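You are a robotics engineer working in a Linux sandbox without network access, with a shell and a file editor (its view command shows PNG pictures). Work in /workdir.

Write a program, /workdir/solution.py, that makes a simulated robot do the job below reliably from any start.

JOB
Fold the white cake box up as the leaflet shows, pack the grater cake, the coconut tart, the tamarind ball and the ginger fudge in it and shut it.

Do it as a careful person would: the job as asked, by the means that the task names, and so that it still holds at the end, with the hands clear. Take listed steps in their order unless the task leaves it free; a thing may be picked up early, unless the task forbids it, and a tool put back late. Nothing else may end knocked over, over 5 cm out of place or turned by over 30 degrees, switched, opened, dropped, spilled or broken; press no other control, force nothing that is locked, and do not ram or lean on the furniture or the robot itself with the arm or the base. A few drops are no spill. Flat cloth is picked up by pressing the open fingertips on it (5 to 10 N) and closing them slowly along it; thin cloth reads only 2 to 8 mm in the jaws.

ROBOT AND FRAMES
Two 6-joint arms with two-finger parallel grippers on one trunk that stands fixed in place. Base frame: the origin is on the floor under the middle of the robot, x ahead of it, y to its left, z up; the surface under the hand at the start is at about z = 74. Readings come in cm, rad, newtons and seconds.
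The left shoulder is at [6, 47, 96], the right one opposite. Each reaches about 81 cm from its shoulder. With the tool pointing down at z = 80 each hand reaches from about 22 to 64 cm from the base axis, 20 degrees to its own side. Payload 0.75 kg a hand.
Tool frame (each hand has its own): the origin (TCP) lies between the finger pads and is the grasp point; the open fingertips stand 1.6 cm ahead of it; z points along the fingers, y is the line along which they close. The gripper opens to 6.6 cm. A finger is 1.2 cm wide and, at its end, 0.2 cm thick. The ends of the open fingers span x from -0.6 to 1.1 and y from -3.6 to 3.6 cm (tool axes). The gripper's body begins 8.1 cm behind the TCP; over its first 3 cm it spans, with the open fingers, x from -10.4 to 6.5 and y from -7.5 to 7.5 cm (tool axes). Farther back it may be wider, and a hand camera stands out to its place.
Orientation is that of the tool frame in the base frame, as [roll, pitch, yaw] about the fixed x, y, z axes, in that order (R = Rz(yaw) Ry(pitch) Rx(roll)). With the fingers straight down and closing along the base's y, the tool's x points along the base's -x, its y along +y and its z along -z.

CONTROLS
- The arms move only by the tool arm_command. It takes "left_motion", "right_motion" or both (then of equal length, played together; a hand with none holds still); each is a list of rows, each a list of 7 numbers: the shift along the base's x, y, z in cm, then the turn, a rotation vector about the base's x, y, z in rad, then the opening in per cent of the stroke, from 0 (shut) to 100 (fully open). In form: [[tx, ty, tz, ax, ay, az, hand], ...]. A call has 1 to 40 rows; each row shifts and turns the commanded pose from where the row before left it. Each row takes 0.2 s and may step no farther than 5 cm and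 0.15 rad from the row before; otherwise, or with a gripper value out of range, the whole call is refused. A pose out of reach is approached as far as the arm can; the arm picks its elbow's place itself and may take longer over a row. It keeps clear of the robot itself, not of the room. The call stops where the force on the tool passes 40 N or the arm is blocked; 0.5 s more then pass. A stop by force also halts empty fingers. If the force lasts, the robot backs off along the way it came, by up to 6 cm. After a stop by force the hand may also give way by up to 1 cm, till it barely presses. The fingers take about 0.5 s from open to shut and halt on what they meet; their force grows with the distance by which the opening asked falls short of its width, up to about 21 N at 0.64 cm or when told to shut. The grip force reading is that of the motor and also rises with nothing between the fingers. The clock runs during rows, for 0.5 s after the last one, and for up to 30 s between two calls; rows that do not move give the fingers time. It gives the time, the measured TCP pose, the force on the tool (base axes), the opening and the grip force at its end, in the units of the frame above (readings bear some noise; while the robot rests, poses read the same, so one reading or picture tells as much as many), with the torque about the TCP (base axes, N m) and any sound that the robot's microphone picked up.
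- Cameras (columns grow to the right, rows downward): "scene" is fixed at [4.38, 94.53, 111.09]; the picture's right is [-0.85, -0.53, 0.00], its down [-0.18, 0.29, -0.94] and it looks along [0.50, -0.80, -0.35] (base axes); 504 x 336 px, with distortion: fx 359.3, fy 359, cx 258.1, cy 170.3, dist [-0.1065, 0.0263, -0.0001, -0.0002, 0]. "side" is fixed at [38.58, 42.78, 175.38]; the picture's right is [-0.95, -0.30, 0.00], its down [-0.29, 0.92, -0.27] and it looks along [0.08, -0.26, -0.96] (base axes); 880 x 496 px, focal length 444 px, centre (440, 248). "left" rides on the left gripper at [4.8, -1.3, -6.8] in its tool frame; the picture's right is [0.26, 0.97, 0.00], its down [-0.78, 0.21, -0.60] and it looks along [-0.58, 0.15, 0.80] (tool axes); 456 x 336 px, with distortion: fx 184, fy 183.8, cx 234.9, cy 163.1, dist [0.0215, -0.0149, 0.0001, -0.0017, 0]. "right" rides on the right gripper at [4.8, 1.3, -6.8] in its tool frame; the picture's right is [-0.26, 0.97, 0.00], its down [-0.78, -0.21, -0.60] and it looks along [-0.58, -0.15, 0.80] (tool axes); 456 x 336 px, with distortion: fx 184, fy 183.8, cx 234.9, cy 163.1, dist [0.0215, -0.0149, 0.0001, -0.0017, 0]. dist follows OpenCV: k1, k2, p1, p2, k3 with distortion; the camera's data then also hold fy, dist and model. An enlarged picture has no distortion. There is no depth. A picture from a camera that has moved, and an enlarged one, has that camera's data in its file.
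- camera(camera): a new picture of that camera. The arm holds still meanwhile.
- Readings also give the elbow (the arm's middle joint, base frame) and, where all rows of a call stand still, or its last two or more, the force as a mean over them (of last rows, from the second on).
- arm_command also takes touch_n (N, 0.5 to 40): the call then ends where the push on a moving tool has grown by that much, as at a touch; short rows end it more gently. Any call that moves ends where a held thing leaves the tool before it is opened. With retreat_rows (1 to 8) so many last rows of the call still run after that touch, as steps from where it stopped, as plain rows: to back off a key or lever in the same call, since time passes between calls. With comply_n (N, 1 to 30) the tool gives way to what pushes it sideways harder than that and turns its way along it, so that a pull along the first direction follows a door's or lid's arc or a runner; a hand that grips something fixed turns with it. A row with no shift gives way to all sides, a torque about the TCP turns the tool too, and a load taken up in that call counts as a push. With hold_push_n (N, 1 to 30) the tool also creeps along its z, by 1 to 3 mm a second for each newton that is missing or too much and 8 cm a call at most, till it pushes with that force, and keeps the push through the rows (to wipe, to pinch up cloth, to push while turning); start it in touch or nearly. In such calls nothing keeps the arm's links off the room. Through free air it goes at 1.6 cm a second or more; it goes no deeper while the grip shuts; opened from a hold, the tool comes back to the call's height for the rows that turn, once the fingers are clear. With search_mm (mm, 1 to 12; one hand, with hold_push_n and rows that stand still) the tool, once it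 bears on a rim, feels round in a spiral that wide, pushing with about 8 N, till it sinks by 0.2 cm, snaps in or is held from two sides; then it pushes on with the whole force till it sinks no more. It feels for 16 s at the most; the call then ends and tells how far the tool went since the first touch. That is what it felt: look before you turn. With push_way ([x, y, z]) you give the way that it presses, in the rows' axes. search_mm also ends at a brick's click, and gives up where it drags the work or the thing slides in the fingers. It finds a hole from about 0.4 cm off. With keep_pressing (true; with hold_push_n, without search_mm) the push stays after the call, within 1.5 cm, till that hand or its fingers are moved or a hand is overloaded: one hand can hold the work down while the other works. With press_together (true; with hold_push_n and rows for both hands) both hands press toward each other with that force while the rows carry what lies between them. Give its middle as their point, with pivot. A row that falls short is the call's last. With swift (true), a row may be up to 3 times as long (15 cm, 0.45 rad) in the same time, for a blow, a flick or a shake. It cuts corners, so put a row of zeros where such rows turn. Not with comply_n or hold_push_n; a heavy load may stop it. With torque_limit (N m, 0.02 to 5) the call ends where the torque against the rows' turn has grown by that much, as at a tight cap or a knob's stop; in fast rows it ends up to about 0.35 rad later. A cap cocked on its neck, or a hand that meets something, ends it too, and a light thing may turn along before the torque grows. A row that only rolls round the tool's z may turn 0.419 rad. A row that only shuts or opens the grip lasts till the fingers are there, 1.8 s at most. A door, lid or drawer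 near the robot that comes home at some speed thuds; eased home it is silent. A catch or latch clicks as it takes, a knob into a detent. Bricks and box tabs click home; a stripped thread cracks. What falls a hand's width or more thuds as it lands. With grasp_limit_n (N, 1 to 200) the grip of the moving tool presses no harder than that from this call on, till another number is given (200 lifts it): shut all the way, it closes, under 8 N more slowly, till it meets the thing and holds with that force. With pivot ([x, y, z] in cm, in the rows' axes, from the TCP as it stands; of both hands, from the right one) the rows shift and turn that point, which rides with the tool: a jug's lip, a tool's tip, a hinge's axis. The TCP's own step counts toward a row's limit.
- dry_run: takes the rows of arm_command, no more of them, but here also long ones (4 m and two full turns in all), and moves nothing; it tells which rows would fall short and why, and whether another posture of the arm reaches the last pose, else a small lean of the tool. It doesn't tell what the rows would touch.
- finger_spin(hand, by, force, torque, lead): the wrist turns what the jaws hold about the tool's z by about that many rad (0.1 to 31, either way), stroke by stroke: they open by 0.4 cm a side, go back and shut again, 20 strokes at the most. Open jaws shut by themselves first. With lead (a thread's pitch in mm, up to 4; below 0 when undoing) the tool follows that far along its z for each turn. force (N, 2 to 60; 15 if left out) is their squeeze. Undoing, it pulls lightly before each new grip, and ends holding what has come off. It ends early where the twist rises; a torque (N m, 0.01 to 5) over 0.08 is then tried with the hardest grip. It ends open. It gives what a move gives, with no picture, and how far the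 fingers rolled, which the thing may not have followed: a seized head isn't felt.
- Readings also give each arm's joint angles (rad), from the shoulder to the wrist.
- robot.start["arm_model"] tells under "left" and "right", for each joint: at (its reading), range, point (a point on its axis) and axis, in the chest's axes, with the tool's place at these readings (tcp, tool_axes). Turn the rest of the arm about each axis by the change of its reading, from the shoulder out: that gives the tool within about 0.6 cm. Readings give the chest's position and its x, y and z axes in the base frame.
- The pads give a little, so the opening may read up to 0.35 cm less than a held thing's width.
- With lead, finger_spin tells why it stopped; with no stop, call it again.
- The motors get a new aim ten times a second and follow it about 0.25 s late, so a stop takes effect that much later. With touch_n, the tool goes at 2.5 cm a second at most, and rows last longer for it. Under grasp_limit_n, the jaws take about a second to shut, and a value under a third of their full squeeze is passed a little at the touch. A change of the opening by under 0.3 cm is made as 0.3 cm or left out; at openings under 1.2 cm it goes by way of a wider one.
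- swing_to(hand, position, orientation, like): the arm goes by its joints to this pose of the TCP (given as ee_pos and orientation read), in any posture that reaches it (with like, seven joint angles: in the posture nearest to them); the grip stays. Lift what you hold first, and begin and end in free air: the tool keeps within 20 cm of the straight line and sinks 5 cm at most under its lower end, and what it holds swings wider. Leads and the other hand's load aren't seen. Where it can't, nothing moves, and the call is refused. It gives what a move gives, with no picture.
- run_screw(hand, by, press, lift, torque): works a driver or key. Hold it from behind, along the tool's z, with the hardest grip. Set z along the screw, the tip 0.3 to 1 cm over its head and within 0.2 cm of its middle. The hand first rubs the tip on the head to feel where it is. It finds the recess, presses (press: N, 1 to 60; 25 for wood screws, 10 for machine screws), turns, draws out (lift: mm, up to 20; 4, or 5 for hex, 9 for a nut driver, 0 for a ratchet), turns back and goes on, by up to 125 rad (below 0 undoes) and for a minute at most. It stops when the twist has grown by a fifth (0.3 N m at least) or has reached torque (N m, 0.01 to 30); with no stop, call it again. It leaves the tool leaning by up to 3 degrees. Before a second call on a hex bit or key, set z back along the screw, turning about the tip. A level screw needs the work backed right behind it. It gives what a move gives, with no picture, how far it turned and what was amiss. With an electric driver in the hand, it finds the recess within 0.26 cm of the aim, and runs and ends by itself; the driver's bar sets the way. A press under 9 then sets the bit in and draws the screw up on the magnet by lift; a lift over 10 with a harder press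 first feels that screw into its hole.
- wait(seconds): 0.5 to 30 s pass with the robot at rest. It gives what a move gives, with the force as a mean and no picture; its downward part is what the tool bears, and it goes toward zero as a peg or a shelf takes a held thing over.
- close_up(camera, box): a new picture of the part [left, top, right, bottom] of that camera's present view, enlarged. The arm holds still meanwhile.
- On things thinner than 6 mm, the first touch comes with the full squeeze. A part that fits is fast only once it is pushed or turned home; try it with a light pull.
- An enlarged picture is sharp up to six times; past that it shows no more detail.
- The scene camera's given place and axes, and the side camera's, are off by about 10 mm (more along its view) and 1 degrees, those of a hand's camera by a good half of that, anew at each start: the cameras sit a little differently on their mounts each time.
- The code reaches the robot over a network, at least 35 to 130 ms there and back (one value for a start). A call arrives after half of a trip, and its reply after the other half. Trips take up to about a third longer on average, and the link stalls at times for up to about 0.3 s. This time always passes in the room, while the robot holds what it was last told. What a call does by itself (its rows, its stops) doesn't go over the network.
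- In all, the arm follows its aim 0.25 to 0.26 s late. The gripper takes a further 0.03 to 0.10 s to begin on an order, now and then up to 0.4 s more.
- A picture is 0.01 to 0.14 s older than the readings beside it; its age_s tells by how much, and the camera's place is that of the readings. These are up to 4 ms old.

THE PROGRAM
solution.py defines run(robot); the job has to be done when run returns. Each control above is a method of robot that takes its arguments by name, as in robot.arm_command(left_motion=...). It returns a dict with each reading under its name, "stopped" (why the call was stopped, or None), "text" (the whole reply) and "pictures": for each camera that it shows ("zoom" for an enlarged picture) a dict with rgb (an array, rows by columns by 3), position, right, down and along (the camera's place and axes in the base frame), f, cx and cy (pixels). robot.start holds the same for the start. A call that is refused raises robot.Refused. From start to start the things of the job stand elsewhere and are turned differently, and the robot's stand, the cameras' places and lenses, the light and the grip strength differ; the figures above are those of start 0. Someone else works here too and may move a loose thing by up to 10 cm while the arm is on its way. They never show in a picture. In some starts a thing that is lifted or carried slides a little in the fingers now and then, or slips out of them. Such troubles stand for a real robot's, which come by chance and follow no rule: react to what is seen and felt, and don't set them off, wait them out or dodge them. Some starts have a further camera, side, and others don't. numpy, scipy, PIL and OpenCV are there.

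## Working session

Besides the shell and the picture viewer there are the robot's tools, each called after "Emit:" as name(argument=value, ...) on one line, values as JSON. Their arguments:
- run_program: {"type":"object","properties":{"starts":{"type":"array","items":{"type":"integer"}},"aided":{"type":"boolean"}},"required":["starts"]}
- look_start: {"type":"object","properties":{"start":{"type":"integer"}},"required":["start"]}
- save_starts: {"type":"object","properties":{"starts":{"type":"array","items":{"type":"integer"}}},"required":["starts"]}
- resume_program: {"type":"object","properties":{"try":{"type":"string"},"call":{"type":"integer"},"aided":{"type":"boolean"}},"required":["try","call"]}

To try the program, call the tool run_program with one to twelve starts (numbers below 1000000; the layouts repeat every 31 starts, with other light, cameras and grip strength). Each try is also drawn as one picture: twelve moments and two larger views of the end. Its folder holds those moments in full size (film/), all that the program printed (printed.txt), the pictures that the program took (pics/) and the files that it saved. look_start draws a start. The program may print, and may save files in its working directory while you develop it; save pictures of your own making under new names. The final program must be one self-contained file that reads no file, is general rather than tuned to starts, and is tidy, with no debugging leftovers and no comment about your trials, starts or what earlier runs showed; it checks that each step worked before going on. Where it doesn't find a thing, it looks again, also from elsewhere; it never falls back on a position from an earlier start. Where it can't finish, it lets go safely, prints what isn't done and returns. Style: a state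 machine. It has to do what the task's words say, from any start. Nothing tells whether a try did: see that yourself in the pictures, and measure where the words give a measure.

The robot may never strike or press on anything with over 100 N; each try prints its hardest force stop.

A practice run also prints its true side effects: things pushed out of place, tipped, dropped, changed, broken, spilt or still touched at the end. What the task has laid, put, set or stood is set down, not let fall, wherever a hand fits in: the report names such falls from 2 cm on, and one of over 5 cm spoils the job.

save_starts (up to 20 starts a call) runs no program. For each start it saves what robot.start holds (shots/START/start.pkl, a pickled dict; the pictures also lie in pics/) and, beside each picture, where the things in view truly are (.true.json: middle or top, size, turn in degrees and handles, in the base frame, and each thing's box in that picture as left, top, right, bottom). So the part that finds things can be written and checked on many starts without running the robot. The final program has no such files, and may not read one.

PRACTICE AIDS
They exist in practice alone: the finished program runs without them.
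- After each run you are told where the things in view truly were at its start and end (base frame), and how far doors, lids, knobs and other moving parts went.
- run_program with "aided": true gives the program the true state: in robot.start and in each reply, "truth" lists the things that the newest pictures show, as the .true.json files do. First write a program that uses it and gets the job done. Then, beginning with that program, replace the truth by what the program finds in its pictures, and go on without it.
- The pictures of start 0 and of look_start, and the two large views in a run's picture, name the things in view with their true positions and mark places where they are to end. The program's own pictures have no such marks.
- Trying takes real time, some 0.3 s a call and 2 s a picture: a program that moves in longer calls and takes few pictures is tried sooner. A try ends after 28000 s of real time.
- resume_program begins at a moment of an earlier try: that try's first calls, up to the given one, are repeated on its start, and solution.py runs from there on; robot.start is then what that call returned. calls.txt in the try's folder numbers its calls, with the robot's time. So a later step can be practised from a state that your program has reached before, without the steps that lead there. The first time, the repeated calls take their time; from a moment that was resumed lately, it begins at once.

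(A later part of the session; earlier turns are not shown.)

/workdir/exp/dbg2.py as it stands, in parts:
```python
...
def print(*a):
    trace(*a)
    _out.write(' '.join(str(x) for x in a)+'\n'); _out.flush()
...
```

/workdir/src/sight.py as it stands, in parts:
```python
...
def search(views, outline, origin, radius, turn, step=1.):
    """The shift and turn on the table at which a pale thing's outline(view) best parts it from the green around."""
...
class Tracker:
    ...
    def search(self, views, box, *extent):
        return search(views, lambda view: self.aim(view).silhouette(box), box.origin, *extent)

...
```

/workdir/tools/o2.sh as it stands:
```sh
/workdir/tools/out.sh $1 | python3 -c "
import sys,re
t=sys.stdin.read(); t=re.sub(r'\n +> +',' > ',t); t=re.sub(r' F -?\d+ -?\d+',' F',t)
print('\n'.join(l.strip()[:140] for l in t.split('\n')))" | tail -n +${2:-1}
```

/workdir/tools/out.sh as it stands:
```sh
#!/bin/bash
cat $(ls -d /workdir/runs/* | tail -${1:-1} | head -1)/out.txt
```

```bash
cd /workdir; tools/o2.sh 1 | grep -v "^[0-9]* [0-9]*r l w0.00 .*F [-0-9]*$"
```

```text
404 0.94 5.8s (38.9 19.8 -13) d[-0.2  0.3  0.1] 0 fwall=13/13 top=51/? inner=11/11 bwall=6/6 lid=12/? Lside=90/89 Lfear=87/85 Lbear=84/83 Rs
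404 lift_front t630
409 0.92 0.7s (38.9 19.8 -13) d[-0.2  0.3  0. ] 0
l [-34, 10, 1] m0.33
413 9rP l w0.00 (0.5 4.4 0.5) F 13
418 0.88 0.9s (39.2 19.6 -13) d[-0.2  0.3  0.1] 0
r [10, 0] m0.30
429 0.93 1.2s (39.5 19.7 -13) d[-0.2  0.3  0.1] 0 fwall=45/42
429 roll_front t672 > fwall=42 top=52 inner=11 [39.7 19.4]
432 6r l w4.99 (-0.2 -11.9 13.9) (-0.2 -7.1 12.7) F 1 > fwall=42 top=52 inner=11 [39.7 19.4]
436 0.93 0.7s (39.5 19.6 -13) d[-0.2  0.2  0. ] 0
437 2r l w4.99 (0.2 -11.9 14.4) (0.2 -7.0 13.1) F -6 > fwall=42 top=52 inner=11 [39.7 19.4]
l [0, 0] m0.54
439 4r l w4.99 (-0.2 -13.7 7.6) (-0.2 -8.8 6.3) F 5 > fwall=42 top=52 inner=11 [39.7 19.4]
441 12r l w0.19 (0.2 -10.0 8.1) F -4 > fwall=41 top=50 inner=10 [40.3 20.6]
443 10rP l w0.19 (0.0 -4.7 5.1) F 9 > fwall=42 top=95 inner=19 [40.6 23.7]
445 32r l w0.00 (1.0 -4.2 5.0) F 7 > fwall=22 top=105 inner=22 [41.7 23.8]
449 0.84 1.3s (41.5 24.0 -15) d[-0.2  0.2 -0. ] 0 fwall=90/22 top=73/105 inner=42/22
450 33r l w5.54 (-0.4 -13.9 2.6) (-0.3 -8.7 4.4) F 3 > fwall=31 top=62 inner=11 [41.4 23.6]
452 5r l w3.62 (0.0 -8.8 3.5) (0.0 -5.5 4.9) F -5 > fwall=34 top=61 inner=11 [42.7 27.4]
454 10r l w2.71 (-0.0 -8.9 2.8) (-0.0 -6.2 3.1) F -5 > fwall=35 top=61 inner=11 [42.7 27.5]
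456 10r l w3.02 (-0.0 -8.9 1.2) (-0.0 -5.9 1.2) F 5 > fwall=35 top=61 inner=11 [42.7 27.5]
458 2r l w3.02 (0.1 -8.9 1.0) (0.0 -5.9 1.1) F 4 > fwall=32 top=61 inner=11 [42.7 27.5]
460 12r l w1.49 (0.6 -9.0 1.5) (0.6 -7.5 1.8) F 13 > fwall=37 top=57 inner=8 [42.9 26.7]
462 12rP l w1.46 (0.6 -9.1 2.9) (0.6 -7.7 2.5) F 14 > fwall=63 top=57 inner=8 [42.8 25.7]
464 12r l w1.49 (0.6 -10.0 1.5) (0.6 -8.5 1.8) F 21 > fwall=38 top=57 inner=8 [42.7 25.7]
466 12rP l w0.96 (0.0 -8.2 3.2) (0.0 -7.3 3.0) F 15 > fwall=74 top=42 inner=5 [42.3 25.8]
468 12r STOP l w0.74 (0.3 -8.1 3.2) F 7 > fwall=73 top=35 inner=3 [42.4 25.4]
roll_front: stopped in row 5 (left hand): the force on the tool passed its limit at 40 N (the readings are from after the stop); the command
470 6r l w3.05 (0.1 -9.0 7.6) (0.1 -6.0 7.3) F -6 > fwall=41 top=49 inner=7 [42.7 26.7]
472 10r l w6.60 (-9.2 6.3 23.0) (-10.9 12.7 22.9) F 1 > fwall=? top=? inner=7 [42.7 26.7] > fwall=? top=? inner=7 [42.7 26.7]
478 0.90 5.6s (42.4 26.9 -16) d[-0.3  0.2  0.1] 1 fwall=44/? top=35/? inner=19/7
478 carry t731
480 17r l w3.55 (-10.3 3.0 9.5) (-6.8 3.0 9.5) F 5
483 0.89 0.5s (42.4 26.9 -16) d[-0.3  0.2  0.1] 1 top=35/49 inner=18/7
484 2r l w3.55 (-10.1 3.0 8.9) (-6.6 3.0 9.0) F 5
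l [3, 0, 0] m0.47
485 4r l w3.55 (-10.0 2.9 3.0) (-6.5 2.9 3.1) F 4
486 2r l w3.55 (-10.0 3.1 2.6) (-6.5 3.1 2.7) F 6
487 16r l w0.19 (-9.6 -5.1 2.7) F 4
488 2r l w0.19 (-9.8 -5.5 2.8) F 0
489 7r l w3.48 (-11.7 -5.5 10.4) (-8.2 -5.3 10.4) F -8
492 0.93 0.2s (38.7 19.7 -13) d[-0.2  0.3  0.1] 0 top=36/49 inner=17/7
492 roll_front t754 > fwall=41 top=49 inner=7 [38.9 19.4]
495 17r l w5.04 (-0.0 -13.0 13.7) (-0.1 -8.0 13.2) F -1 > fwall=41 top=49 inner=7 [38.9 19.4]
499 0.91 0.2s (38.7 19.7 -13) d[-0.2  0.3  0. ] 0 top=37/49 inner=17/7
500 2r l w5.04 (0.2 -13.2 14.1) (0.2 -8.2 13.3) F -2 > fwall=41 top=49 inner=7 [38.9 19.4]
l [0, 0] m0.56
502 4r l w5.04 (-0.4 -14.2 7.7) (-0.3 -9.3 7.0) F 5 > fwall=41 top=49 inner=7 [38.9 19.4]
504 2r l w5.04 (0.1 -14.4 7.4) (0.1 -9.4 6.7) F 0 > fwall=41 top=49 inner=7 [38.9 19.4]
506 12r l w0.19 (0.0 -10.0 8.1) F -3 > fwall=37 top=50 inner=8 [39.4 21.2]
508 10rP l w0.19 (0.0 -4.8 4.7) F 7 > fwall=37 top=100 inner=18 [39.8 24. ]
510 32r l w0.67 (0.8 -4.1 4.1) F 4 > fwall=0 top=101 inner=21 [41.5 26. ]
514 0.81 2.7s (41.2 26.2 -16) d[-0.3  0.2  0. ] 0 fwall=73/0 top=64/100 inner=23/17
515 33r l w5.52 (-0.2 -15.9 3.2) (-0.1 -10.7 4.9) F 0 > fwall=18 top=62 inner=11 [41.5 26.7]
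517 5r l w3.65 (-0.2 -8.9 3.5) (-0.2 -5.5 4.9) F -4 > fwall=18 top=62 inner=11 [42.5 30.4]
519 10r l w2.64 (0.1 -8.9 2.9) (0.1 -6.2 3.1) F -5 > fwall=18 top=62 inner=11 [42.5 30.5]
521 10r l w2.93 (-0.1 -8.8 1.2) (-0.1 -5.8 1.1) F 4 > fwall=17 top=62 inner=11 [42.5 30.6]
523 2r l w2.93 (0.2 -8.9 1.1) (0.2 -6.0 1.1) F 3 > fwall=17 top=62 inner=11 [42.5 30.6]
525 12r l w0.94 (0.3 -8.8 1.4) (0.3 -7.9 1.6) F 8 > fwall=21 top=68 inner=4 [42.3 30.2]
527 12rP l w0.22 (0.1 -8.6 0.4) F 8 > fwall=0 top=99 inner=7 [42.4 30.7]
529 12r l w0.22 (-0.1 -8.5 0.4) F 7 > fwall=0 top=75 inner=7 [42.4 31. ]
roll_front: the inner wall slipped away
531 6r l w3.05 (-0.5 -10.7 4.2) (-0.5 -7.7 4.8) F -6 > fwall=12 top=62 inner=7 [42.4 31.6]
533 11r l w6.60 (-8.3 3.9 22.7) (-10.0 10.3 22.7) F -1 > fwall=12 top=? inner=7 [42.4 31.6] > fwall=12 top=? inner=7 [42.4 31.6]
539 0.93 11.0s (42.1 31.8 -18) d[-0.3  0.2  0.1] 0 fwall=14/12 top=54/? inner=13/7
END 539
```

```bash
cd /workdir; awk '/place_blank/{f=1} f' runs/177_start5/trace.txt | grep -E "^[0-9]+ 0\.|place_blank|rP|!" | python3 -c "
import sys,re
o=[]
for l in sys.stdin:
    if re.match(r'\d+ place_blank',l): print(*o); o=[l.split()[0]+':']
    elif re.match(r'\d+ 0\.',l): o.append(re.search(r'\(.*?\)',l)[0])
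    elif 'rP' in l: o.append('f'+re.search(r'\(\S+ \S+',l)[0][1:].replace(' ',','))
    else: o.append(l.strip()[:70])
print(*o)" | cut -c1-260; cat src/room.py | sed -n 1,70p
```

```text
38: (53.5 33.3 160) f0.2,22.1 f10.4,12.8 f11.3,12.2 (50.9 41.5 150)
51: (50.9 41.5 150) f-0.0,22.1 f11.6,14.6 f12.9,14.2 (47.7 49.8 140)
64: (47.6 49.9 140) f-0.2,-16.8 f-13.7,-12.1 f-14.3,-11.5 (51.5 42.0 126)
78: (51.5 42.0 126) f-0.1,-8.4 f-14.5,-7.0 f-15.0,-6.5 (54.9 34.8 132)
92: (54.9 34.9 132) f-0.0,-7.9 f-11.0,1.0 f-11.4,2.2 (55.0 26.3 134)
105: (55.0 26.3 134) f-0.6,-8.2 f-10.3,1.7 f-10.8,2.3 (54.7 15.4 131)
119: (54.7 15.4 131) f-0.3,22.0 f5.8,24.0 f6.3,24.2 (51.1 16.3 125)
135: (51.1 16.3 125) f-0.4,21.8 f11.5,13.8 f12.1,13.3 (52.9 25.6 112)
150: (52.9 25.7 112) f0.2,22.1 f12.8,16.3 f13.9,16.0 (54.2 34.0 98)
163: (54.2 34.0 98) f-0.2,-8.5 f-14.2,-6.2 f-14.9,-6.0 (54.5 23.1 82)
178: (54.5 23.1 82) f-0.0,22.3 f14.4,23.5 f14.9,23.8 (53.6 31.9 68)
191: (53.6 31.8 68) f-0.0,-8.3 f-13.2,-6.7 f-15.4,-5.5 f-15.5,-5.4 (47.9 22.1 53)
206: (47.9 22.1 53) f-0.1,-7.9 f-13.9,-10.3 f-15.0,-9.9 (44.2 13.1 40)
219: (44.2 13.1 40) f-0.1,-17.0 f-3.8,-7.0 f-4.1,-5.9 (36.2 20.5 39)
233: ! 234 left  n: row 29 (row 29: the arm would meet the robot's body; sh ! 236 left  n: row 2 (row 2: the arm would meet the robot's body; shor ! 238 left  n: row 2 (row 2: the arm would meet the robot's body; shor place_blank: the left hand did not get thr
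244: ! 245 left  n: row 25 (row 25: the arm would meet the robot's body; sh (36.2 20.5 39) ! 249 left  n: row 1 (row 1: the arm would meet the robot's body; shor ! 250 left  n: row 1 (row 1: the arm would meet the robot's body; shor ! 251 left  n: row 1 (row 1
256: ! 257 left  n: row 25 (row 25: the arm would meet the robot's body; sh (36.2 20.5 39) ! 261 left  n: row 1 (row 1: the arm would meet the robot's body; shor ! 262 left  n: row 1 (row 1: the arm would meet the robot's body; shor ! 263 left  n: row 1 (row 1
268: ! 269 left  n: row 25 (row 25: the arm would meet the robot's body; sh (36.2 20.5 39) ! 273 left  n: row 1 (row 1: the arm would meet the robot's body; shor ! 274 left  n: row 1 (row 1: the arm would meet the robot's body; shor ! 275 left  n: row 1 (row 1
280: ! 281 left  n: row 25 (row 25: the arm would meet the robot's body; sh (36.2 20.5 39) ! 285 left  n: row 1 (row 1: the arm would meet the robot's body; shor ! 286 left  n: row 1 (row 1: the arm would meet the robot's body; shor ! 287 left  n: row 1 (row 1
292: ! 293 left  n: row 25 (row 25: the arm would meet the robot's body; sh (36.2 20.5 39) ! 297 left  n: row 1 (row 1: the arm would meet the robot's body; shor ! 298 left  n: row 1 (row 1: the arm would meet the robot's body; shor ! 299 left  n: row 1 (row 1
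304: Gave up at place_blank: the box is not folded, the sweets are not all 


# ---------------------------------------------------------------- leaflet, table, tray and sweets

TRAY, TRAY_FLOOR = np.array([18., 19., 1.2]), .4


def find_sheet(views, origin, yaw, corners, radius, turn):
    """Place and turn of a pale four-sided thing, given its corners in its own axes; and how well it fits, 0 to 1."""
    sides = np.roll(corners, -1, 0) - corners
    border = np.concatenate([corners + sides * k for k in np.linspace(.05, .95, 12)])
    inward = np.tile([unit(side) for side in np.roll(sides, -1, 0)], (12, 1))
    for step in (1.5, .3):
        points = np.r_[border + max(step, .5) * inward, border - max(step, .5) * inward] @ yawed(yaw).T + origin
        signs = np.repeat([1., -1.], len(border))
        score, shift, by = search(views, lambda view: (points, signs), origin, radius, turn, step)
        origin, yaw, radius, turn = origin + shift, yaw + by, 1.8, 5.4
    return origin, yaw, score / (sum(view.sample(view.known, view.project(points)[None]).sum() for view in views) + 20)


class Room:
    """What the arms must keep off: the table, the robot's stand and the leaflet on its easel."""
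    LEAFLET = np.array([[0, -21, 0], [0, 21, 0], [15.1, 21, 26.2], [15.1, -21, 26.2]])

    def __init__(self):
        self.foot, self.facing, self.corner = None, None, np.zeros(2)

    def find_leaflet(self, views):
        foot, yaw, fit = find_sheet(views, np.array([68., 33., TABLE]), 0, self.LEAFLET, 21, 27)
        if fit > .3:
            self.foot, self.facing = foot, yawed(yaw)

    def find_table(self, views):
        """Find the near edge and the right end of the table, where its green begins."""
        for axis, across, along in ((0, np.arange(10., 45), np.arange(-15., 50)), (1, np.arange(-48., -12), np.arange(36., 62))):
            cells = np.stack(np.meshgrid(across, along, TABLE), -1)[:, :, 0][..., [axis, 1 - axis, 2]]
            green = sum(view.sample(np.float32((view.colour[..., 1] - view.colour[..., 0] > .15) * view.known), view.project(cells))
                        for view in views).sum(0)
            self.corner[axis] = across[3 + np.correlate(green, [-1, -1, -1, 0, 1, 1, 1]).argmax()]

    def inside(self, points):
        """How far points lie inside the table's near edge and its right end."""
        return (np.asarray(points)[..., :2] - self.corner).min()

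    def leaflet_at(self, y):
        """The x of the leaflet's foot."""
        return self.foot[0] - (y - self.foot[1]) * self.facing[1, 0] / self.facing[0, 0]

    def off_leaflet(self, points):
        if self.foot is None:
            return np.inf
        x, y, z = ((points - self.foot) @ self.facing).T
        return np.maximum.reduce([z * .5 - x * .866, np.abs(y) - 21, z - 26.2]).min()

    def clearance(self, points):
        stand = np.maximum(points[:, 0] - 19, points[:, 2] - 86).min()
        return min((points[:, 2].min() - TABLE) / 3, stand / 8, self.off_leaflet(points) / 8)


def find_tray(views, near, yaw, radius, turn):
    corners = np.array([[-.5, -.5, 1], [.5, -.5, 1], [.5, .5, 1], [-.5, .5, 1]]) * TRAY
    return find_sheet(views, np.r_[near[:2], TABLE], yaw, corners, radius, turn)


def ring(*levels):
    angles = np.linspace(0, 2 * np.pi, 16, endpoint=False)
    return np.array([[r * np.cos(a), r * np.sin(a), z] for r, z in levels for a in angles])


def block(x, y, z):
```

View /workdir/runs/177_start5/film.png

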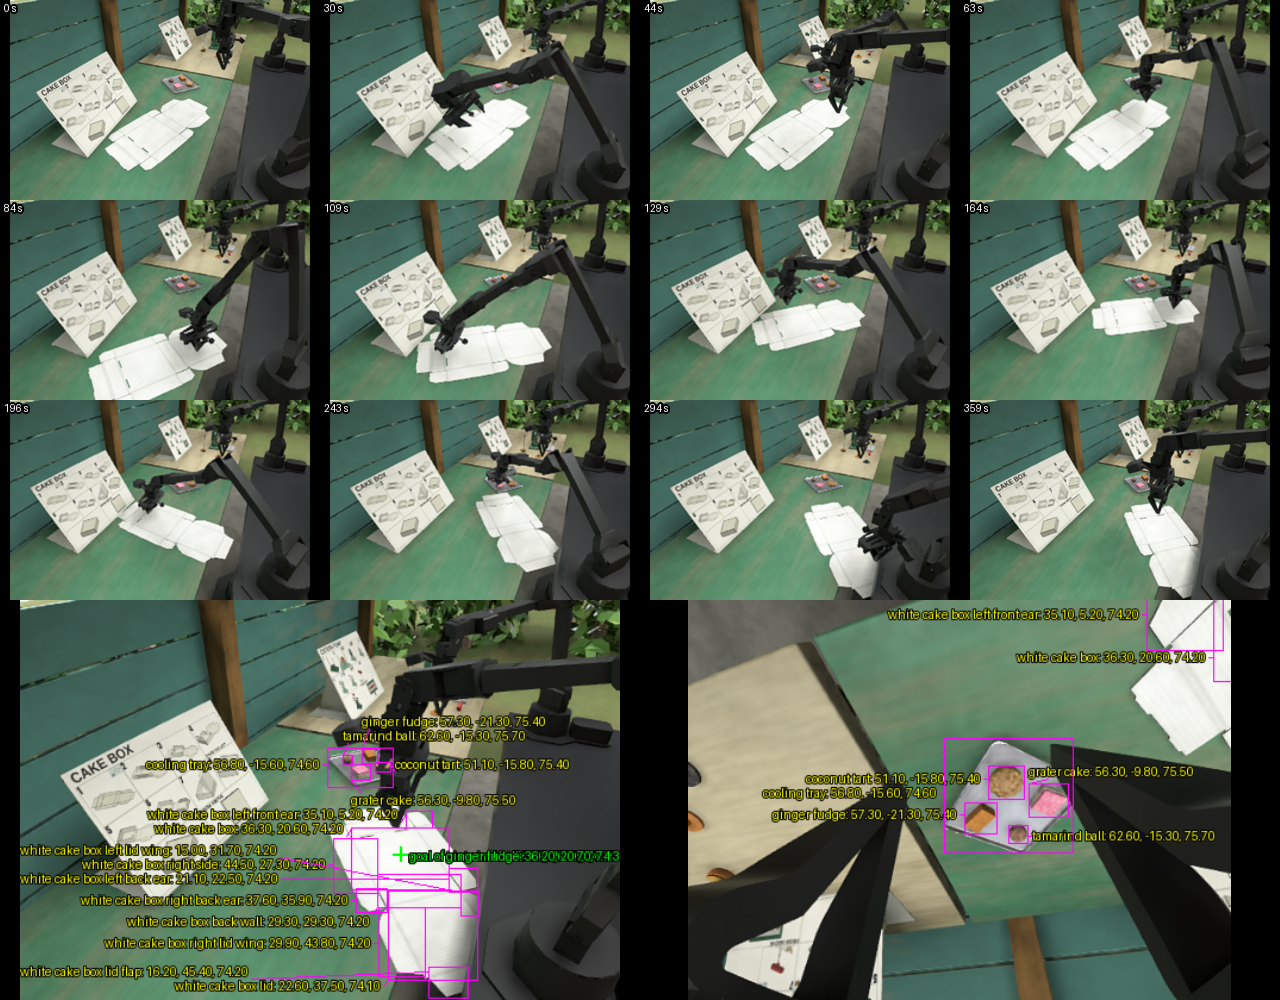

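```bash
cd /workdir; ls; wc -l src/*.py; cat mk.sh; cat exp/all.py; cat exp/dbg2.py
```

```text
__pycache__
exp
mk.sh
pics
runs
shots
solution.py
src
start0
tools
view
  119 src/bench.py
   97 src/box.py
  292 src/core.py
  513 src/job.py
  229 src/machine.py
  126 src/room.py
  341 src/sight.py
  216 src/ways.py
 1933 total
#!/bin/bash
# mk.sh script.py [run call]
cd /workdir && { cat src/core.py src/box.py src/sight.py src/room.py src/ways.py src/bench.py src/job.py src/machine.py exp/dbg2.py "$1"; 
if [ -n "$2" ]; then python3 -c "
import pickle,glob
print('STATE=%r'%pickle.load(open(glob.glob('runs/$2*/states.pkl')[0],'rb'))[$3])"; fi; } > solution.py && python3 -m py_compile solution.py
def script(j):
    j.run()

import pickle,time,base64,zlib,traceback
np.set_printoptions(precision=2,suppress=True,linewidth=200)
_out=open('out.txt','w')
_tr=open('trace.txt','w')
def trace(*a): _tr.write(' '.join(str(x) for x in a).strip()+'\n'); _tr.flush()
def print(*a):
    trace(*a)
    _out.write(' '.join(str(x) for x in a)+'\n'); _out.flush()
short=lambda k:k.replace('left ','L').replace('right ','R').replace('front','f').replace('back','b').replace(' ','').replace('lidwing','wing').replace('lidflap','flap').replace('innerwall','inner').replace('walltop','top')
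class DJob(Machine):
    def __init__(s,robot):
        if globals().get('NOSIDE'): robot.start['pictures'].pop('side',None)
        s.T={}; s.n=0; s.shown={}; s.fresh=set(); s.looks=[]; s.saved={}; s.tag=''
        if 'STATE' in globals():
            st=pickle.loads(zlib.decompress(base64.b64decode(STATE))); now=dict(robot.start); robot.start.update(st['start']); robot.start['pictures']={}
            Job.__init__(s,robot); s.now=now; s.restore(st)
        else:
            s.start0={k:robot.start[k] for k in ('arm_model','chest position')}
            s.pics0={k:{**v,'rgb':np.full_like(v['rgb'],128)} for k,v in robot.start['pictures'].items() if k in ('scene','side')}
            Job.__init__(s,robot)
        s.note(robot.start)
    verbose=''
    KEEP=('done','tray','home','sweets','lifted','grasp','n','T','start0','pics0','tries','stands','packed','settled','tops')
    def mark(s):
        t=s.tracker; b=t.box
        st=dict(start=s.start0,own={k:getattr(s,k) for k in s.KEEP if hasattr(s,k)},box=b and (b.origin,b.axes,b.folds),errors=t.errors,P=t.P.astype('f4'),room=dict(vars(s.room)),busy=[h.name for h in s.busy],hands=[(h.opening,h.sense) for h in s.hands])
        s.saved[s.n]=base64.b64encode(zlib.compress(pickle.dumps(st))).decode(); pickle.dump(s.saved,open('states.pkl','wb'))
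    def restore(s,st):
        vars(s).update(st['own']); t=s.tracker; t.box=Box(*st['box']); t.errors=st['errors']; t.P=st['P'].astype(float)+1e-7*np.eye(t.SIZE); vars(s.room).update(st['room']); s.busy={getattr(s,n) for n in st['busy']}
        for h,(o,se) in zip(s.hands,st['hands']): h.opening,h.sense,h.kin.errors=o,se,t.errors[t.ARM[h.name]:][:6]
        s.fixed=[s.view(k,v) for k,v in s.pics0.items()]; s.first=None
    def note(s,r):
        for t in r.get('truth',[]):
            n=t['name'].replace('white cake box','box').replace('box ',''); s.T[n]=t; s.fresh.add(n)
    def call(s,control,**a):
        r=Job.call(s,control,**a); s.n+=1; s.note(r)
        if control=='arm_command' and s.box:
            for h in s.hands:
                if h.name+'_motion' in a: s.say('%dr'%len(a[h.name+'_motion'])+('P' if 'hold_push_n' in a else '')+(' STOP' if r['stopped'] else ''),h,h.name[0] in s.verbose)
        if getattr(s,'each',None) and control=='arm_command': s.peek('',*s.each)
        for l in r['text'].split('\n'):
            if 'out of reach' in l: print('  !',s.n,l[:5],l[55:170]); break
            if 'heard' in l or 'click' in l or 'thud' in l: print('  !',s.n,l[:100])
        return r
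    def view(s,name,picture):
        v=Job.view(s,name,picture); v.picture=picture; return v
    def look(s,*hands,**o):
        s.fresh=set(); t0=time.process_time(); s.expect(slide=0,turn=0,bend=0); t=s.tracker; before=dict(n=s.n,box=(t.box.origin,t.box.axes,t.box.folds),errors=t.errors.copy(),P=t.P.copy(),lifted=s.lifted)
        update=t.update
        def spy(views,*a):
            before.update(P=t.P.copy(),views=[(v.name,{**v.picture,'rgb':cv2.imencode('.jpg',v.picture['rgb'],[1,97])[1]},v.joints,v.slack) for v in views],T={k:s.T[k] for k in s.fresh}); s.looks.append(before); return update(views,*a)
        t.update=spy
        try: return Job.look(s,*hands,**o)
        finally: t.update=update; s.report('%.1fs'%(time.process_time()-t0))
    def report(s,text=''):
        b=s.box; T=s.T.get('box'); o=[]
        for k in NAMES[1:]:
            e=b.folds[k]; tr=s.T[k].get('now') if k in s.fresh else None; key=e if tr is None else tr
            if abs(key-s.shown.get(k,0))>4 or (tr is not None and abs(e-tr)>7): o.append('%s=%.0f/%s'%(short(k),e,'?' if tr is None else round(tr))); s.shown[k]=key
        d='' if 'box' not in s.fresh else 'd%s %.0f'%((b.at(0,0,.15)-T['centre']).round(1),wrapped(b.yaw-T['yaw']))
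        print('  ',s.n,'%.2f'%s.tracker.share,text,'(%.1f %.1f %.0f)'%(*b.origin[:2],b.yaw),d,*o)
    def glance(s):
        f,v=Job.glance(s); print('      see',s.n,*['%s %s %d'%(k.split()[1],(p-s.T[k]['centre'])[:2].round(1) if k in s.T else p.round(1),wrapped(4*(y-s.T[k]['yaw']))/4 if k in s.T and len(SWEETS[k][0])==8 else 0) for k,(p,y) in f.items()]); return f,v
    def bring(s,name,way):
        w=s.right.width
        try: Job.bring(s,name,way)
        finally: print('      width %.2f'%w)
    def spot_tray(s,*a):
        Job.spot_tray(s,*a); t=s.T.get('cooling tray'); print('      tray',s.tray[0][:2].round(1),round(s.tray[1]),'true',t and (t['centre'][:2],t['yaw']))
    def approach(s,hand,way,variants,*a):
        poses,v=Job.approach(s,hand,way,variants,*a); m=hand.kin.follow(hand.q,poses)[1]
        print('     ',hand.name[0],np.round(np.array(v,float)).astype(int).tolist(),'m%.2f'%m); return poses,v
    def say(s,t,h=None,loud=True):
        h=h or s.left; B=yawed(s.box.yaw); o=s.box.level().origin; f=lambda v:'('+' '.join('%.1f'%x for x in v)+')'; tips=[B.T@(h.tip+k*h.R[:,1]*h.width/2-o) for k in ((-1,1) if h.width>.8 else (0,))]
        (print if loud else trace)('     ',s.n,t,h.name[0],'w%.2f'%h.width,*map(f,tips),'F',*(B.T@h.force).round().astype(int))
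    def peek(s,text='',*names):
        s.fresh=set(); b=s.box; v=s.fixed[-1]; s.tracker.aim(v); c=v.project(b.at(0,getattr(s,'peekY',-6),3)); r=getattr(s,'peekR',55); r=s.call('close_up',camera=v.name,box=[int(x) for x in (c[0]-r*1.3,c[1]-r,c[0]+r*1.3,c[1]+r)])
        print('       >',text,*['%s=%s'%(short(k),round(s.T[k].get('now')) if k in s.fresh else '?') for k in names or FRONT+SIDES],np.round(s.T['box']['centre'][:2],1))
    def do(s,state,*a):
        s.mark(); print(s.n,state,*[x for x in a if not isinstance(x,(Box,Hand))],'t%d'%s.now['time_s']); getattr(s,state)(*a)
    def step(s,state,*a):
        s.mark(); print(s.n,state.__name__,*[x for x in a if isinstance(x,str)],'t%d'%s.now['time_s'])
        if getattr(s,'until',None)==state.__name__: raise SystemError('until')
        return Machine.step(s,state,*a)
    def close(s):
        s.mark(); print('END',s.n); pickle.dump(s.looks,open('looks.pkl','wb'))
def run(robot):
    j=DJob(robot)
    try: script(j)
    except Exception as e: print('EXC',j.n,traceback.format_exc()[-500:])
    j.close()
```

```bash
cd /workdir; cat src/core.py src/box.py
```

```text
import re
from collections import Counter
from contextlib import suppress
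from functools import partial
from itertools import combinations, product

import numpy as np
import cv2
from scipy.linalg import block_diag
from scipy.spatial.transform import Rotation

TABLE = 74.0
UP = np.array([0., 0., 1.])
STROKE = 6.6
TIP = 1.6
FLIP = np.diag([-1., -1., 1.])
HANGING = np.diag([-1., 1., -1.])


class Setback(Exception):
    """A step did not go as it should."""


# ---------------------------------------------------------------- geometry

def unit(v):
    v = np.asarray(v, float)
    return v / np.linalg.norm(v)


def spin(v):
    """Rotation matrix of a rotation vector."""
    return cv2.Rodrigues(np.asarray(v, float))[0]


def rotvec(R):
    return Rotation.from_matrix(R).as_rotvec()


def yawed(degrees):
    return spin([0, 0, np.radians(degrees)])


def wrapped(degrees):
    return (degrees + 180) % 360 - 180


def polar(degrees, radius=1.):
    return radius * np.array([np.cos(np.radians(degrees)), np.sin(np.radians(degrees))])


def frame(z, y):
    """Tool axes with the fingers along z that close along y."""
    z = unit(z)
    y = unit(y - z * (z @ y))
    return np.array([np.cross(y, z), y, z]).T


# ---------------------------------------------------------------- arms

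class Kinematics:
    """Closed-form model of one arm, used to choose postures that keep off the joints' ends."""
    JOINTS, AMPLE = [0, 1, 3, 4, 5, 6], .25
    FRICTION = np.array([.003, .0175, .009, .004, .005, .004])
    HULL = np.array([[0, 7.5, -8.1], [0, -7.5, -8.1], [0, 7.5, -11], [0, -7.5, -11], [-10.4, 2, -8.1],
                     [-10.4, -2, -8.1], [6.5, 2.5, -6.5], [6.5, -2.5, -6.5], [0, 0, -20]])

    def __init__(self, model, chest, room):
        self.room, self.errors = room, np.zeros(6)
        self.at = np.array(model['at'])[self.JOINTS]
        self.low, self.high = np.array(model['range'])[self.JOINTS].T
        self.axes = np.array([unit(a) for a in np.array(model['axis'])[self.JOINTS]])
        self.points = np.array(model['point'])[self.JOINTS] + chest
        self.shoulder, elbow, wrist = self.points[[1, 2, 4]]
        u, _, v = np.linalg.svd(np.array(model['tool_axes']).T)
        self.tool = u @ v
        self.offset = self.tool.T @ (np.array(model['tcp']) + chest - wrist)
        self.upper, self.fore = np.linalg.norm(elbow - self.shoulder), np.linalg.norm(wrist - elbow)
        self.zero = self.arm_angles(wrist)
        self.wrist_axes = frame(self.axes[3], self.axes[4])
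        self.straight = self.tool.T @ spin(self.axes[4] * self.at[4]) @ self.wrist_axes

    def arm_angles(self, wrist):
        d = wrist - self.shoulder
        n, a, b = np.linalg.norm(d), self.upper, self.fore
        lift = np.arccos(np.clip((a * a + n * n - b * b) / (2 * a * n), -1, 1))
        bend = np.arccos(np.clip((a * a + b * b - n * n) / (2 * a * b), -1, 1))
        return np.array([np.arctan2(d[1], d[0]) * self.axes[0, 2], -np.arcsin(d[2] / n) - lift, -bend])

    def chain(self, q):
        """Axis and point of each joint at the angles q, and the turn and shift of the last link."""
        R, origin, joints = np.eye(3), np.zeros(3), []
        for axis, point, angle in zip(self.axes, self.points, q - self.at):
            joints.append((R @ axis, R @ point + origin))
            R = R @ spin(axis * angle)
            origin = joints[-1][1] - R @ point
        return joints, R, origin

    def orientation(self, q):
        return self.chain(q)[1] @ self.tool

    def displaced(self, q, change, p, R):
        """Where a pose that rides on the hand goes when the joints change from q."""
        (_, A, a), (_, B, b) = self.chain(q), self.chain(q + change)
        return B @ A.T @ (p - a) + b, B @ A.T @ R

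    def command(self, q, p, R, sense):
        """The pose to ask for so that the tool truly rests at (p, R), given the joints' errors and friction."""
        lever = np.linalg.norm((p - R @ self.offset - self.shoulder)[:2]) / 45
        return self.displaced(q, self.FRICTION * [1, lever, 1, 1, 1, 1] * sense - self.errors, p, R)

    def postures(self, p, R, near):
        """Both wrist solutions for a pose, the one nearer to the joints `near` first."""
        d = self.arm_angles(p - R @ self.offset) - self.zero
        A = spin(self.axes[0] * d[0]) @ spin(self.axes[1] * d[1]) @ spin(self.axes[2] * d[2])
        M = self.wrist_axes.T @ A.T @ R @ self.straight
        a, b, c = np.arctan2(M[1, 2], M[0, 2]), np.arccos(np.clip(M[2, 2], -1, 1)), np.arctan2(M[2, 1], -M[2, 0])
        found = []
        for w in ((a, b, c), (a + np.pi, -b, c + np.pi)):
            q = np.r_[self.at[:3] + d, self.at[3] + w[0], w[1], self.at[5] + w[2]]
            q[[3, 5]] += 2 * np.pi * np.round((near - q)[[3, 5]] / (2 * np.pi))
            found.append(q)
        return sorted(found, key=lambda q: np.abs(q - near).sum())

    def margin(self, q, p, R):
        """Room (about rad) to the joints' ends, the wrist's dead point and what stands around."""
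        q, stretch = q - self.errors, self.upper + self.fore - np.linalg.norm(p - R @ self.offset - self.shoulder)
        return min((q - self.low).min(), (self.high - q).min(), stretch / 3, abs(q[4]) - .12,
                   self.room.clearance(p + self.HULL @ R.T))

    def follow(self, q, way):
        """Joints at the end of straight moves through the poses, and the least margin on the way."""
        worst = np.inf
        for (p, R, *_), (P, Q, *_) in zip([way[0]] + way[:-1], way):
            turn = rotvec(Q @ R.T)
            n = int(max(np.linalg.norm(P - p) / 5, np.linalg.norm(turn) / .2)) + 1
            for k in range(1, n + 1):
                pose = p + (P - p) * k / n, spin(turn * k / n) @ R
                q = self.postures(*pose, q)[0]
                worst = min(worst, self.margin(q, *pose))
        return q, worst

    def posture(self, p, R):
        return max(self.postures(p, R, np.zeros(6)), key=lambda q: q[4])

    def best(self, way, variants):
        """Of {variant: cost}, the one whose way(*variant) has most room for its cost, and that score."""
        best = -np.inf, None
        for variant in sorted(variants, key=variants.get):
            if self.AMPLE - variants[variant] > best[0]:
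                poses = way(*variant)
                room = min(self.follow(self.posture(*poses[0][:2]), poses)[1], self.AMPLE)
                best = max(best, (room - variants[variant], variant), key=lambda found: found[0])
        return best


class Hand:
    """One arm: its readings, the opening last asked of it and the way in which each joint last moved."""

    def __init__(self, rig, name, start):
        self.rig, self.name = rig, name
        self.kin = Kinematics(start['arm_model'][name], np.array(start['chest position']), rig.room)
        self.opening, self.sense = min(STROKE, self.width), np.zeros(6)

    @property
    def pose(self):
        """Where the tool truly is."""
        p, angles = (np.array(self.rig.now[self.name + key], float) for key in ('_ee_pos', '_orientation'))
        return self.kin.displaced(self.joints, self.kin.errors, p, Rotation.from_euler('xyz', angles).as_matrix())

    p = property(lambda self: self.pose[0])
    R = property(lambda self: self.pose[1])
    joints = property(lambda self: np.array(self.rig.now[self.name + '_joint angles'])[Kinematics.JOINTS])
    q = property(lambda self: self.joints + self.kin.errors)
    tip = property(lambda self: self.p + TIP * self.R[:, 2])
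    width = property(lambda self: self.rig.now[self.name + '_width'])
    force = property(lambda self: np.array(self.rig.now[self.name + '_ft_force']))

    def poses(self, way, step):
        """Short steps from here through waypoints (position, orientation, opening[, least rows]); None keeps a value."""
        p, R, w = self.p, self.R, self.opening
        yield p, R, w
        for P, Q, W, *least in way:
            P, Q, W = (p if P is None else P), (R if Q is None else Q), (w if W is None else W)
            turn = rotvec(Q @ R.T)
            n = int(max(np.ceil(np.linalg.norm(P - p) / step), np.ceil(np.linalg.norm(turn) / .13), 1, *least))
            for k in np.arange(1, n + 1) / n:
                yield p + (P - p) * k, spin(turn * k) @ R, w + (W - w) * k
            p, R, w = P, Q, W

    def rows(self, way, step):
        """Rows for a way, each ahead of the wanted pose by what the joints' friction takes."""
        rows, q, last = [], self.q, None
        for p, R, w in self.poses(way, step):
            q, before = self.kin.postures(p, R, q)[0], q
            if last:
                self.sense = np.clip(self.sense + (q - before) / .0015, -1, 1)
            aim = self.kin.command(q, p, R, self.sense)
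            if last:
                shift, turn = aim[0] - last[0], rotvec(aim[1] @ last[1].T)
                n = int(max(np.linalg.norm(shift) / 4.9, np.linalg.norm(turn) / .149)) + 1
                rows += [[float(x) for x in (*shift / n, *turn / n, np.clip(w / STROKE * 100, 0, 100))]] * n
            last, self.opening = aim, w
        return rows

    def move(self, way, **options):
        self.rig.move({self: way}, **options)

    def shift(self, d, opening=None, rows=1, **options):
        self.move([(self.p + d, None, opening, rows)], **options)

    def grip(self, opening, rows=4, **options):
        self.move([(None, None, opening, rows)], **options)

    def push(self, way, force, toward=-UP, **options):
        """Follow a way while pushing with a force."""
        self.move(way, hold_push_n=force, push_way=[float(x) for x in toward], **options)

    def press(self, force, rows=8, **options):
        self.push([(None, None, None, rows)], force, **options)

    def reach(self, pose, within=.2):
        """Go to a pose through free air, and trim till the reading agrees."""
        p, R, opening = pose[:3]
        for _ in range(3):
            self.move([(p, R, opening, 2)])
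            if np.linalg.norm(p - self.p) < within and np.linalg.norm(rotvec(R @ self.R.T)) < within / 6:
                return
        if np.linalg.norm(p - self.p) > within + 1.2:
            raise Setback('the %s hand did not get to its pose' % self.name)

    def flight(self, pose, height):
        """The way up to a height over the table or more, across to above a pose while the wrist turns, and down to it."""
        (p, R, opening), q0 = pose[:3], self.q
        q = self.kin.posture(p, R)
        n = int(np.abs(q - q0).max() / .4) + 1

        def way(z):
            a, b = (np.r_[x[:2], max(x[2], TABLE + z)] for x in (self.p, p))
            across = [(a + (b - a) * k / n, self.kin.orientation(q0 + (q - q0) * k / n), opening) for k in range(1, n)]
            return [(a, self.R, None)] + across + [(b, R, opening), (p, R, opening)]
        return max(map(way, height + np.array([0, 5, 10])), key=lambda poses: min(self.kin.follow(q0, poses)[1], .05))

    def fly(self, pose, height):
        """Go to a pose over everything; an arm that sticks at the end of its reach draws in and tries again."""
        for _ in range(3):
            self.move(self.flight(pose, height), step=3.5)
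            if np.linalg.norm(pose[0] - self.p) < 5:
                return
            self.shift(3 * unit(self.kin.shoulder - self.p) + 2 * UP)
        raise Setback('the %s hand did not get through' % self.name)

    def let_go(self, opening=3.5, back=6.):
        self.move([(None, None, opening, 3), (self.p - back * self.R[:, 2], None, None, 3)])


class Rig:
    """The robot with its latest readings."""

    def __init__(self, robot):
        self.robot, self.now, self.room, self.clicks = robot, dict(robot.start), Room(), 0
        self.hands = self.left, self.right = Hand(self, 'left', robot.start), Hand(self, 'right', robot.start)

    def call(self, control, **arguments):
        try:
            reply = getattr(self.robot, control)(**arguments)
        except self.robot.Refused as refusal:
            raise Setback(str(refusal)) from refusal
        self.now.update(reply)
        self.clicks += sum(line.count('click') for line in reply['text'].splitlines() if line.startswith('heard'))
        return reply

    def move(self, ways, step=2., laden=False, **options):
        """Play the hands' ways together. Card may slip from between the fingers on the way, a load may not."""
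        rows = {hand: hand.rows(way, step) for hand, way in ways.items()}
        before = {hand: hand.q for hand in ways}
        n = max(map(len, rows.values()))
        for own in rows.values():
            own += [[0.] * 6 + own[-1][6:]] * (n - len(own))
        k = 0
        while k < n:
            reply = self.call('arm_command', **{h.name + '_motion': r[k:k + 40] for h, r in rows.items()}, **options)
            lost = not laden and re.search(r'row (\d+).*left the tool', reply['text'])
            if reply['stopped']:
                for hand in ways:
                    hand.sense = np.zeros(6)
                if not lost:
                    raise Setback(reply['stopped'])
            k += max(int(lost[1]), 1) if lost else 40
        if 'hold_push_n' in options:
            for hand, q in before.items():
                hand.sense = np.clip(hand.sense + (hand.q - q) / .003, -1, 1)


# ---------------------------------------------------------------- the box

CARD = .3


def mirrored(half):
    return half + [(-x, y) for x, y in half[::-1]]


def blank():
    """The flat blank, cm: name -> (parent, point on the crease, way out from it, outline). Y runs toward the lid."""
    panels = {
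        'base': (None, (0, 0), (0, 1), mirrored([(8.15, -8.65), (8.15, 8.65)])),
        'front wall': ('base', (0, -8.65), (0, -1), mirrored([(8.25, -13.56), (8.25, -8.65)])),
        'wall top': ('front wall', (0, -13.56), (0, -1), mirrored([(7.85, -14.24), (7.85, -13.56)])),
        'inner wall': ('wall top', (0, -14.24), (0, -1), mirrored([(7.55, -18.87), (7.55, -14.24)])),
        'back wall': ('base', (0, 8.65), (0, 1), mirrored([(8.12, 8.65), (8.12, 13.59)])),
        'lid': ('back wall', (0, 13.59), (0, 1), mirrored([(7.72, 13.59), (7.72, 29.86)])),
        'lid flap': ('lid', (0, 29.86), (0, 1), mirrored([(7.25, 29.86), (6.05, 33.83)]))}
    for side, s in (('left ', -1), ('right ', 1)):
        for name, parent, crease, out, outline in (
                ('side', 'base', (8.15, 0), (1, 0), [(8.15, -8.35), (13.05, -8.35), (13.05, 8.35), (8.15, 8.35)]),
                ('front ear', side + 'side', (8.15, -8.33), (0, -1),
                 [(8.44, -14.27), (11.8, -14.27), (12.8, -12.3), (12.8, -8.33), (8.44, -8.33)]),
                ('back ear', side + 'side', (8.15, 8.33), (0, 1),
                 [(8.44, 8.33), (12.8, 8.33), (12.8, 11.94), (11.8, 13.92), (8.44, 13.92)]),
                ('lid wing', 'lid', (7.66, 0), (1, 0), [(7.66, 14.2), (9.3, 14.85), (10.15, 15.8), (10.9, 17.1),
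                                                        (11.76, 18.66), (11.76, 27.5), (7.66, 29.05)])):
            panels[side + name] = (parent, (s * crease[0], crease[1]), (s * out[0], out[1]),
                                   [(s * x, y) for x, y in outline[::s]])
    return panels


PANELS = blank()
RIM = np.array(mirrored([(7.5, -18.9), (12.8, -13), (13, 0), (12.8, 13), (11.8, 27.5), (6, 33.8)]))
DEPTH = {name: ((np.array(outline) - crease) @ out).max() for name, (_, crease, out, outline) in PANELS.items()}


class Box:
    """Where the box stands (middle of the base's underside, axes) and how far each crease is folded, in degrees."""

    def __init__(self, origin, axes, folds=()):
        self.origin, self.axes = np.array(origin, float), axes
        self.folds = {**dict.fromkeys(PANELS, 0.), **dict(folds)}

    yaw = property(lambda self: np.degrees(np.arctan2(self.axes[1, 0], self.axes[0, 0])))
    closure = property(lambda self: self.folds['back wall'] + self.folds['lid'])

    def folded(self, folds):
        return Box(self.origin, self.axes, {**self.folds, **folds})

    def stood(self, x, y, yaw):
        return Box([x, y, TABLE], yawed(yaw), self.folds)

    def drawn(self, y, goal):
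        """Where the flat blank trails to when the point y of its middle line is drawn to a goal."""
        start, tail = self.at(0, y), self.at(0, 6.7 - 230 / (y - 6.7))
        length = np.linalg.norm(tail - start)
        for point in np.linspace(start, goal, 12):
            tail = point + unit(tail - point) * length
        along = unit(tail - goal) * -np.sign(y)
        return self.stood(*(goal - along * y)[:2], np.degrees(np.arctan2(-along[0], along[1])))

    def tipped(self, name, angle):
        """The box with its base raised about one of the lid's creases, while the lid stays where it is."""
        point, axes = self.crease(name)
        turn = spin(-axes[:, 1] * np.radians(angle))
        return Box(point + turn @ (self.origin - point), turn @ self.axes, {**self.folds, name: self.folds[name] + angle})

    def level(self):
        """The box with its base flat on the table, let down about the back crease."""
        point = self.crease('back wall')[0] - yawed(self.yaw) @ [0, PANELS['back wall'][1][1], 0]
        return self.stood(*point[:2], self.yaw)

    def corners(self, names=PANELS):
        return np.array([self.at(x, y, CARD, name) for name in names for x, y in PANELS[name][3]])

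    def placement(self, name):
        """Turn and shift that take a panel from the flat blank to where it is."""
        parent, crease, out, _ = PANELS[name]
        if parent is None:
            return self.axes, self.origin
        R, t = self.placement(parent)
        turn, crease = spin(np.radians(self.folds[name]) * np.array([out[1], -out[0], 0.])), np.r_[crease, CARD / 2]
        return R @ turn, t + R @ (crease - turn @ crease)

    def at(self, x, y, z=0., on='base'):
        R, t = self.placement(on)
        return t + R @ [x, y, z]

    def crease(self, name, along=0.):
        """A point under a crease, and axes in which the unfolded panel lies toward -x."""
        parent, (x, y), (u, v), _ = PANELS[name]
        R, t = self.placement(parent)
        return t + R @ [x + along * abs(v), y + along * abs(u), 0], R @ np.array([[-u, v, 0], [-v, -u, 0], [0, 0, 1.]])
```

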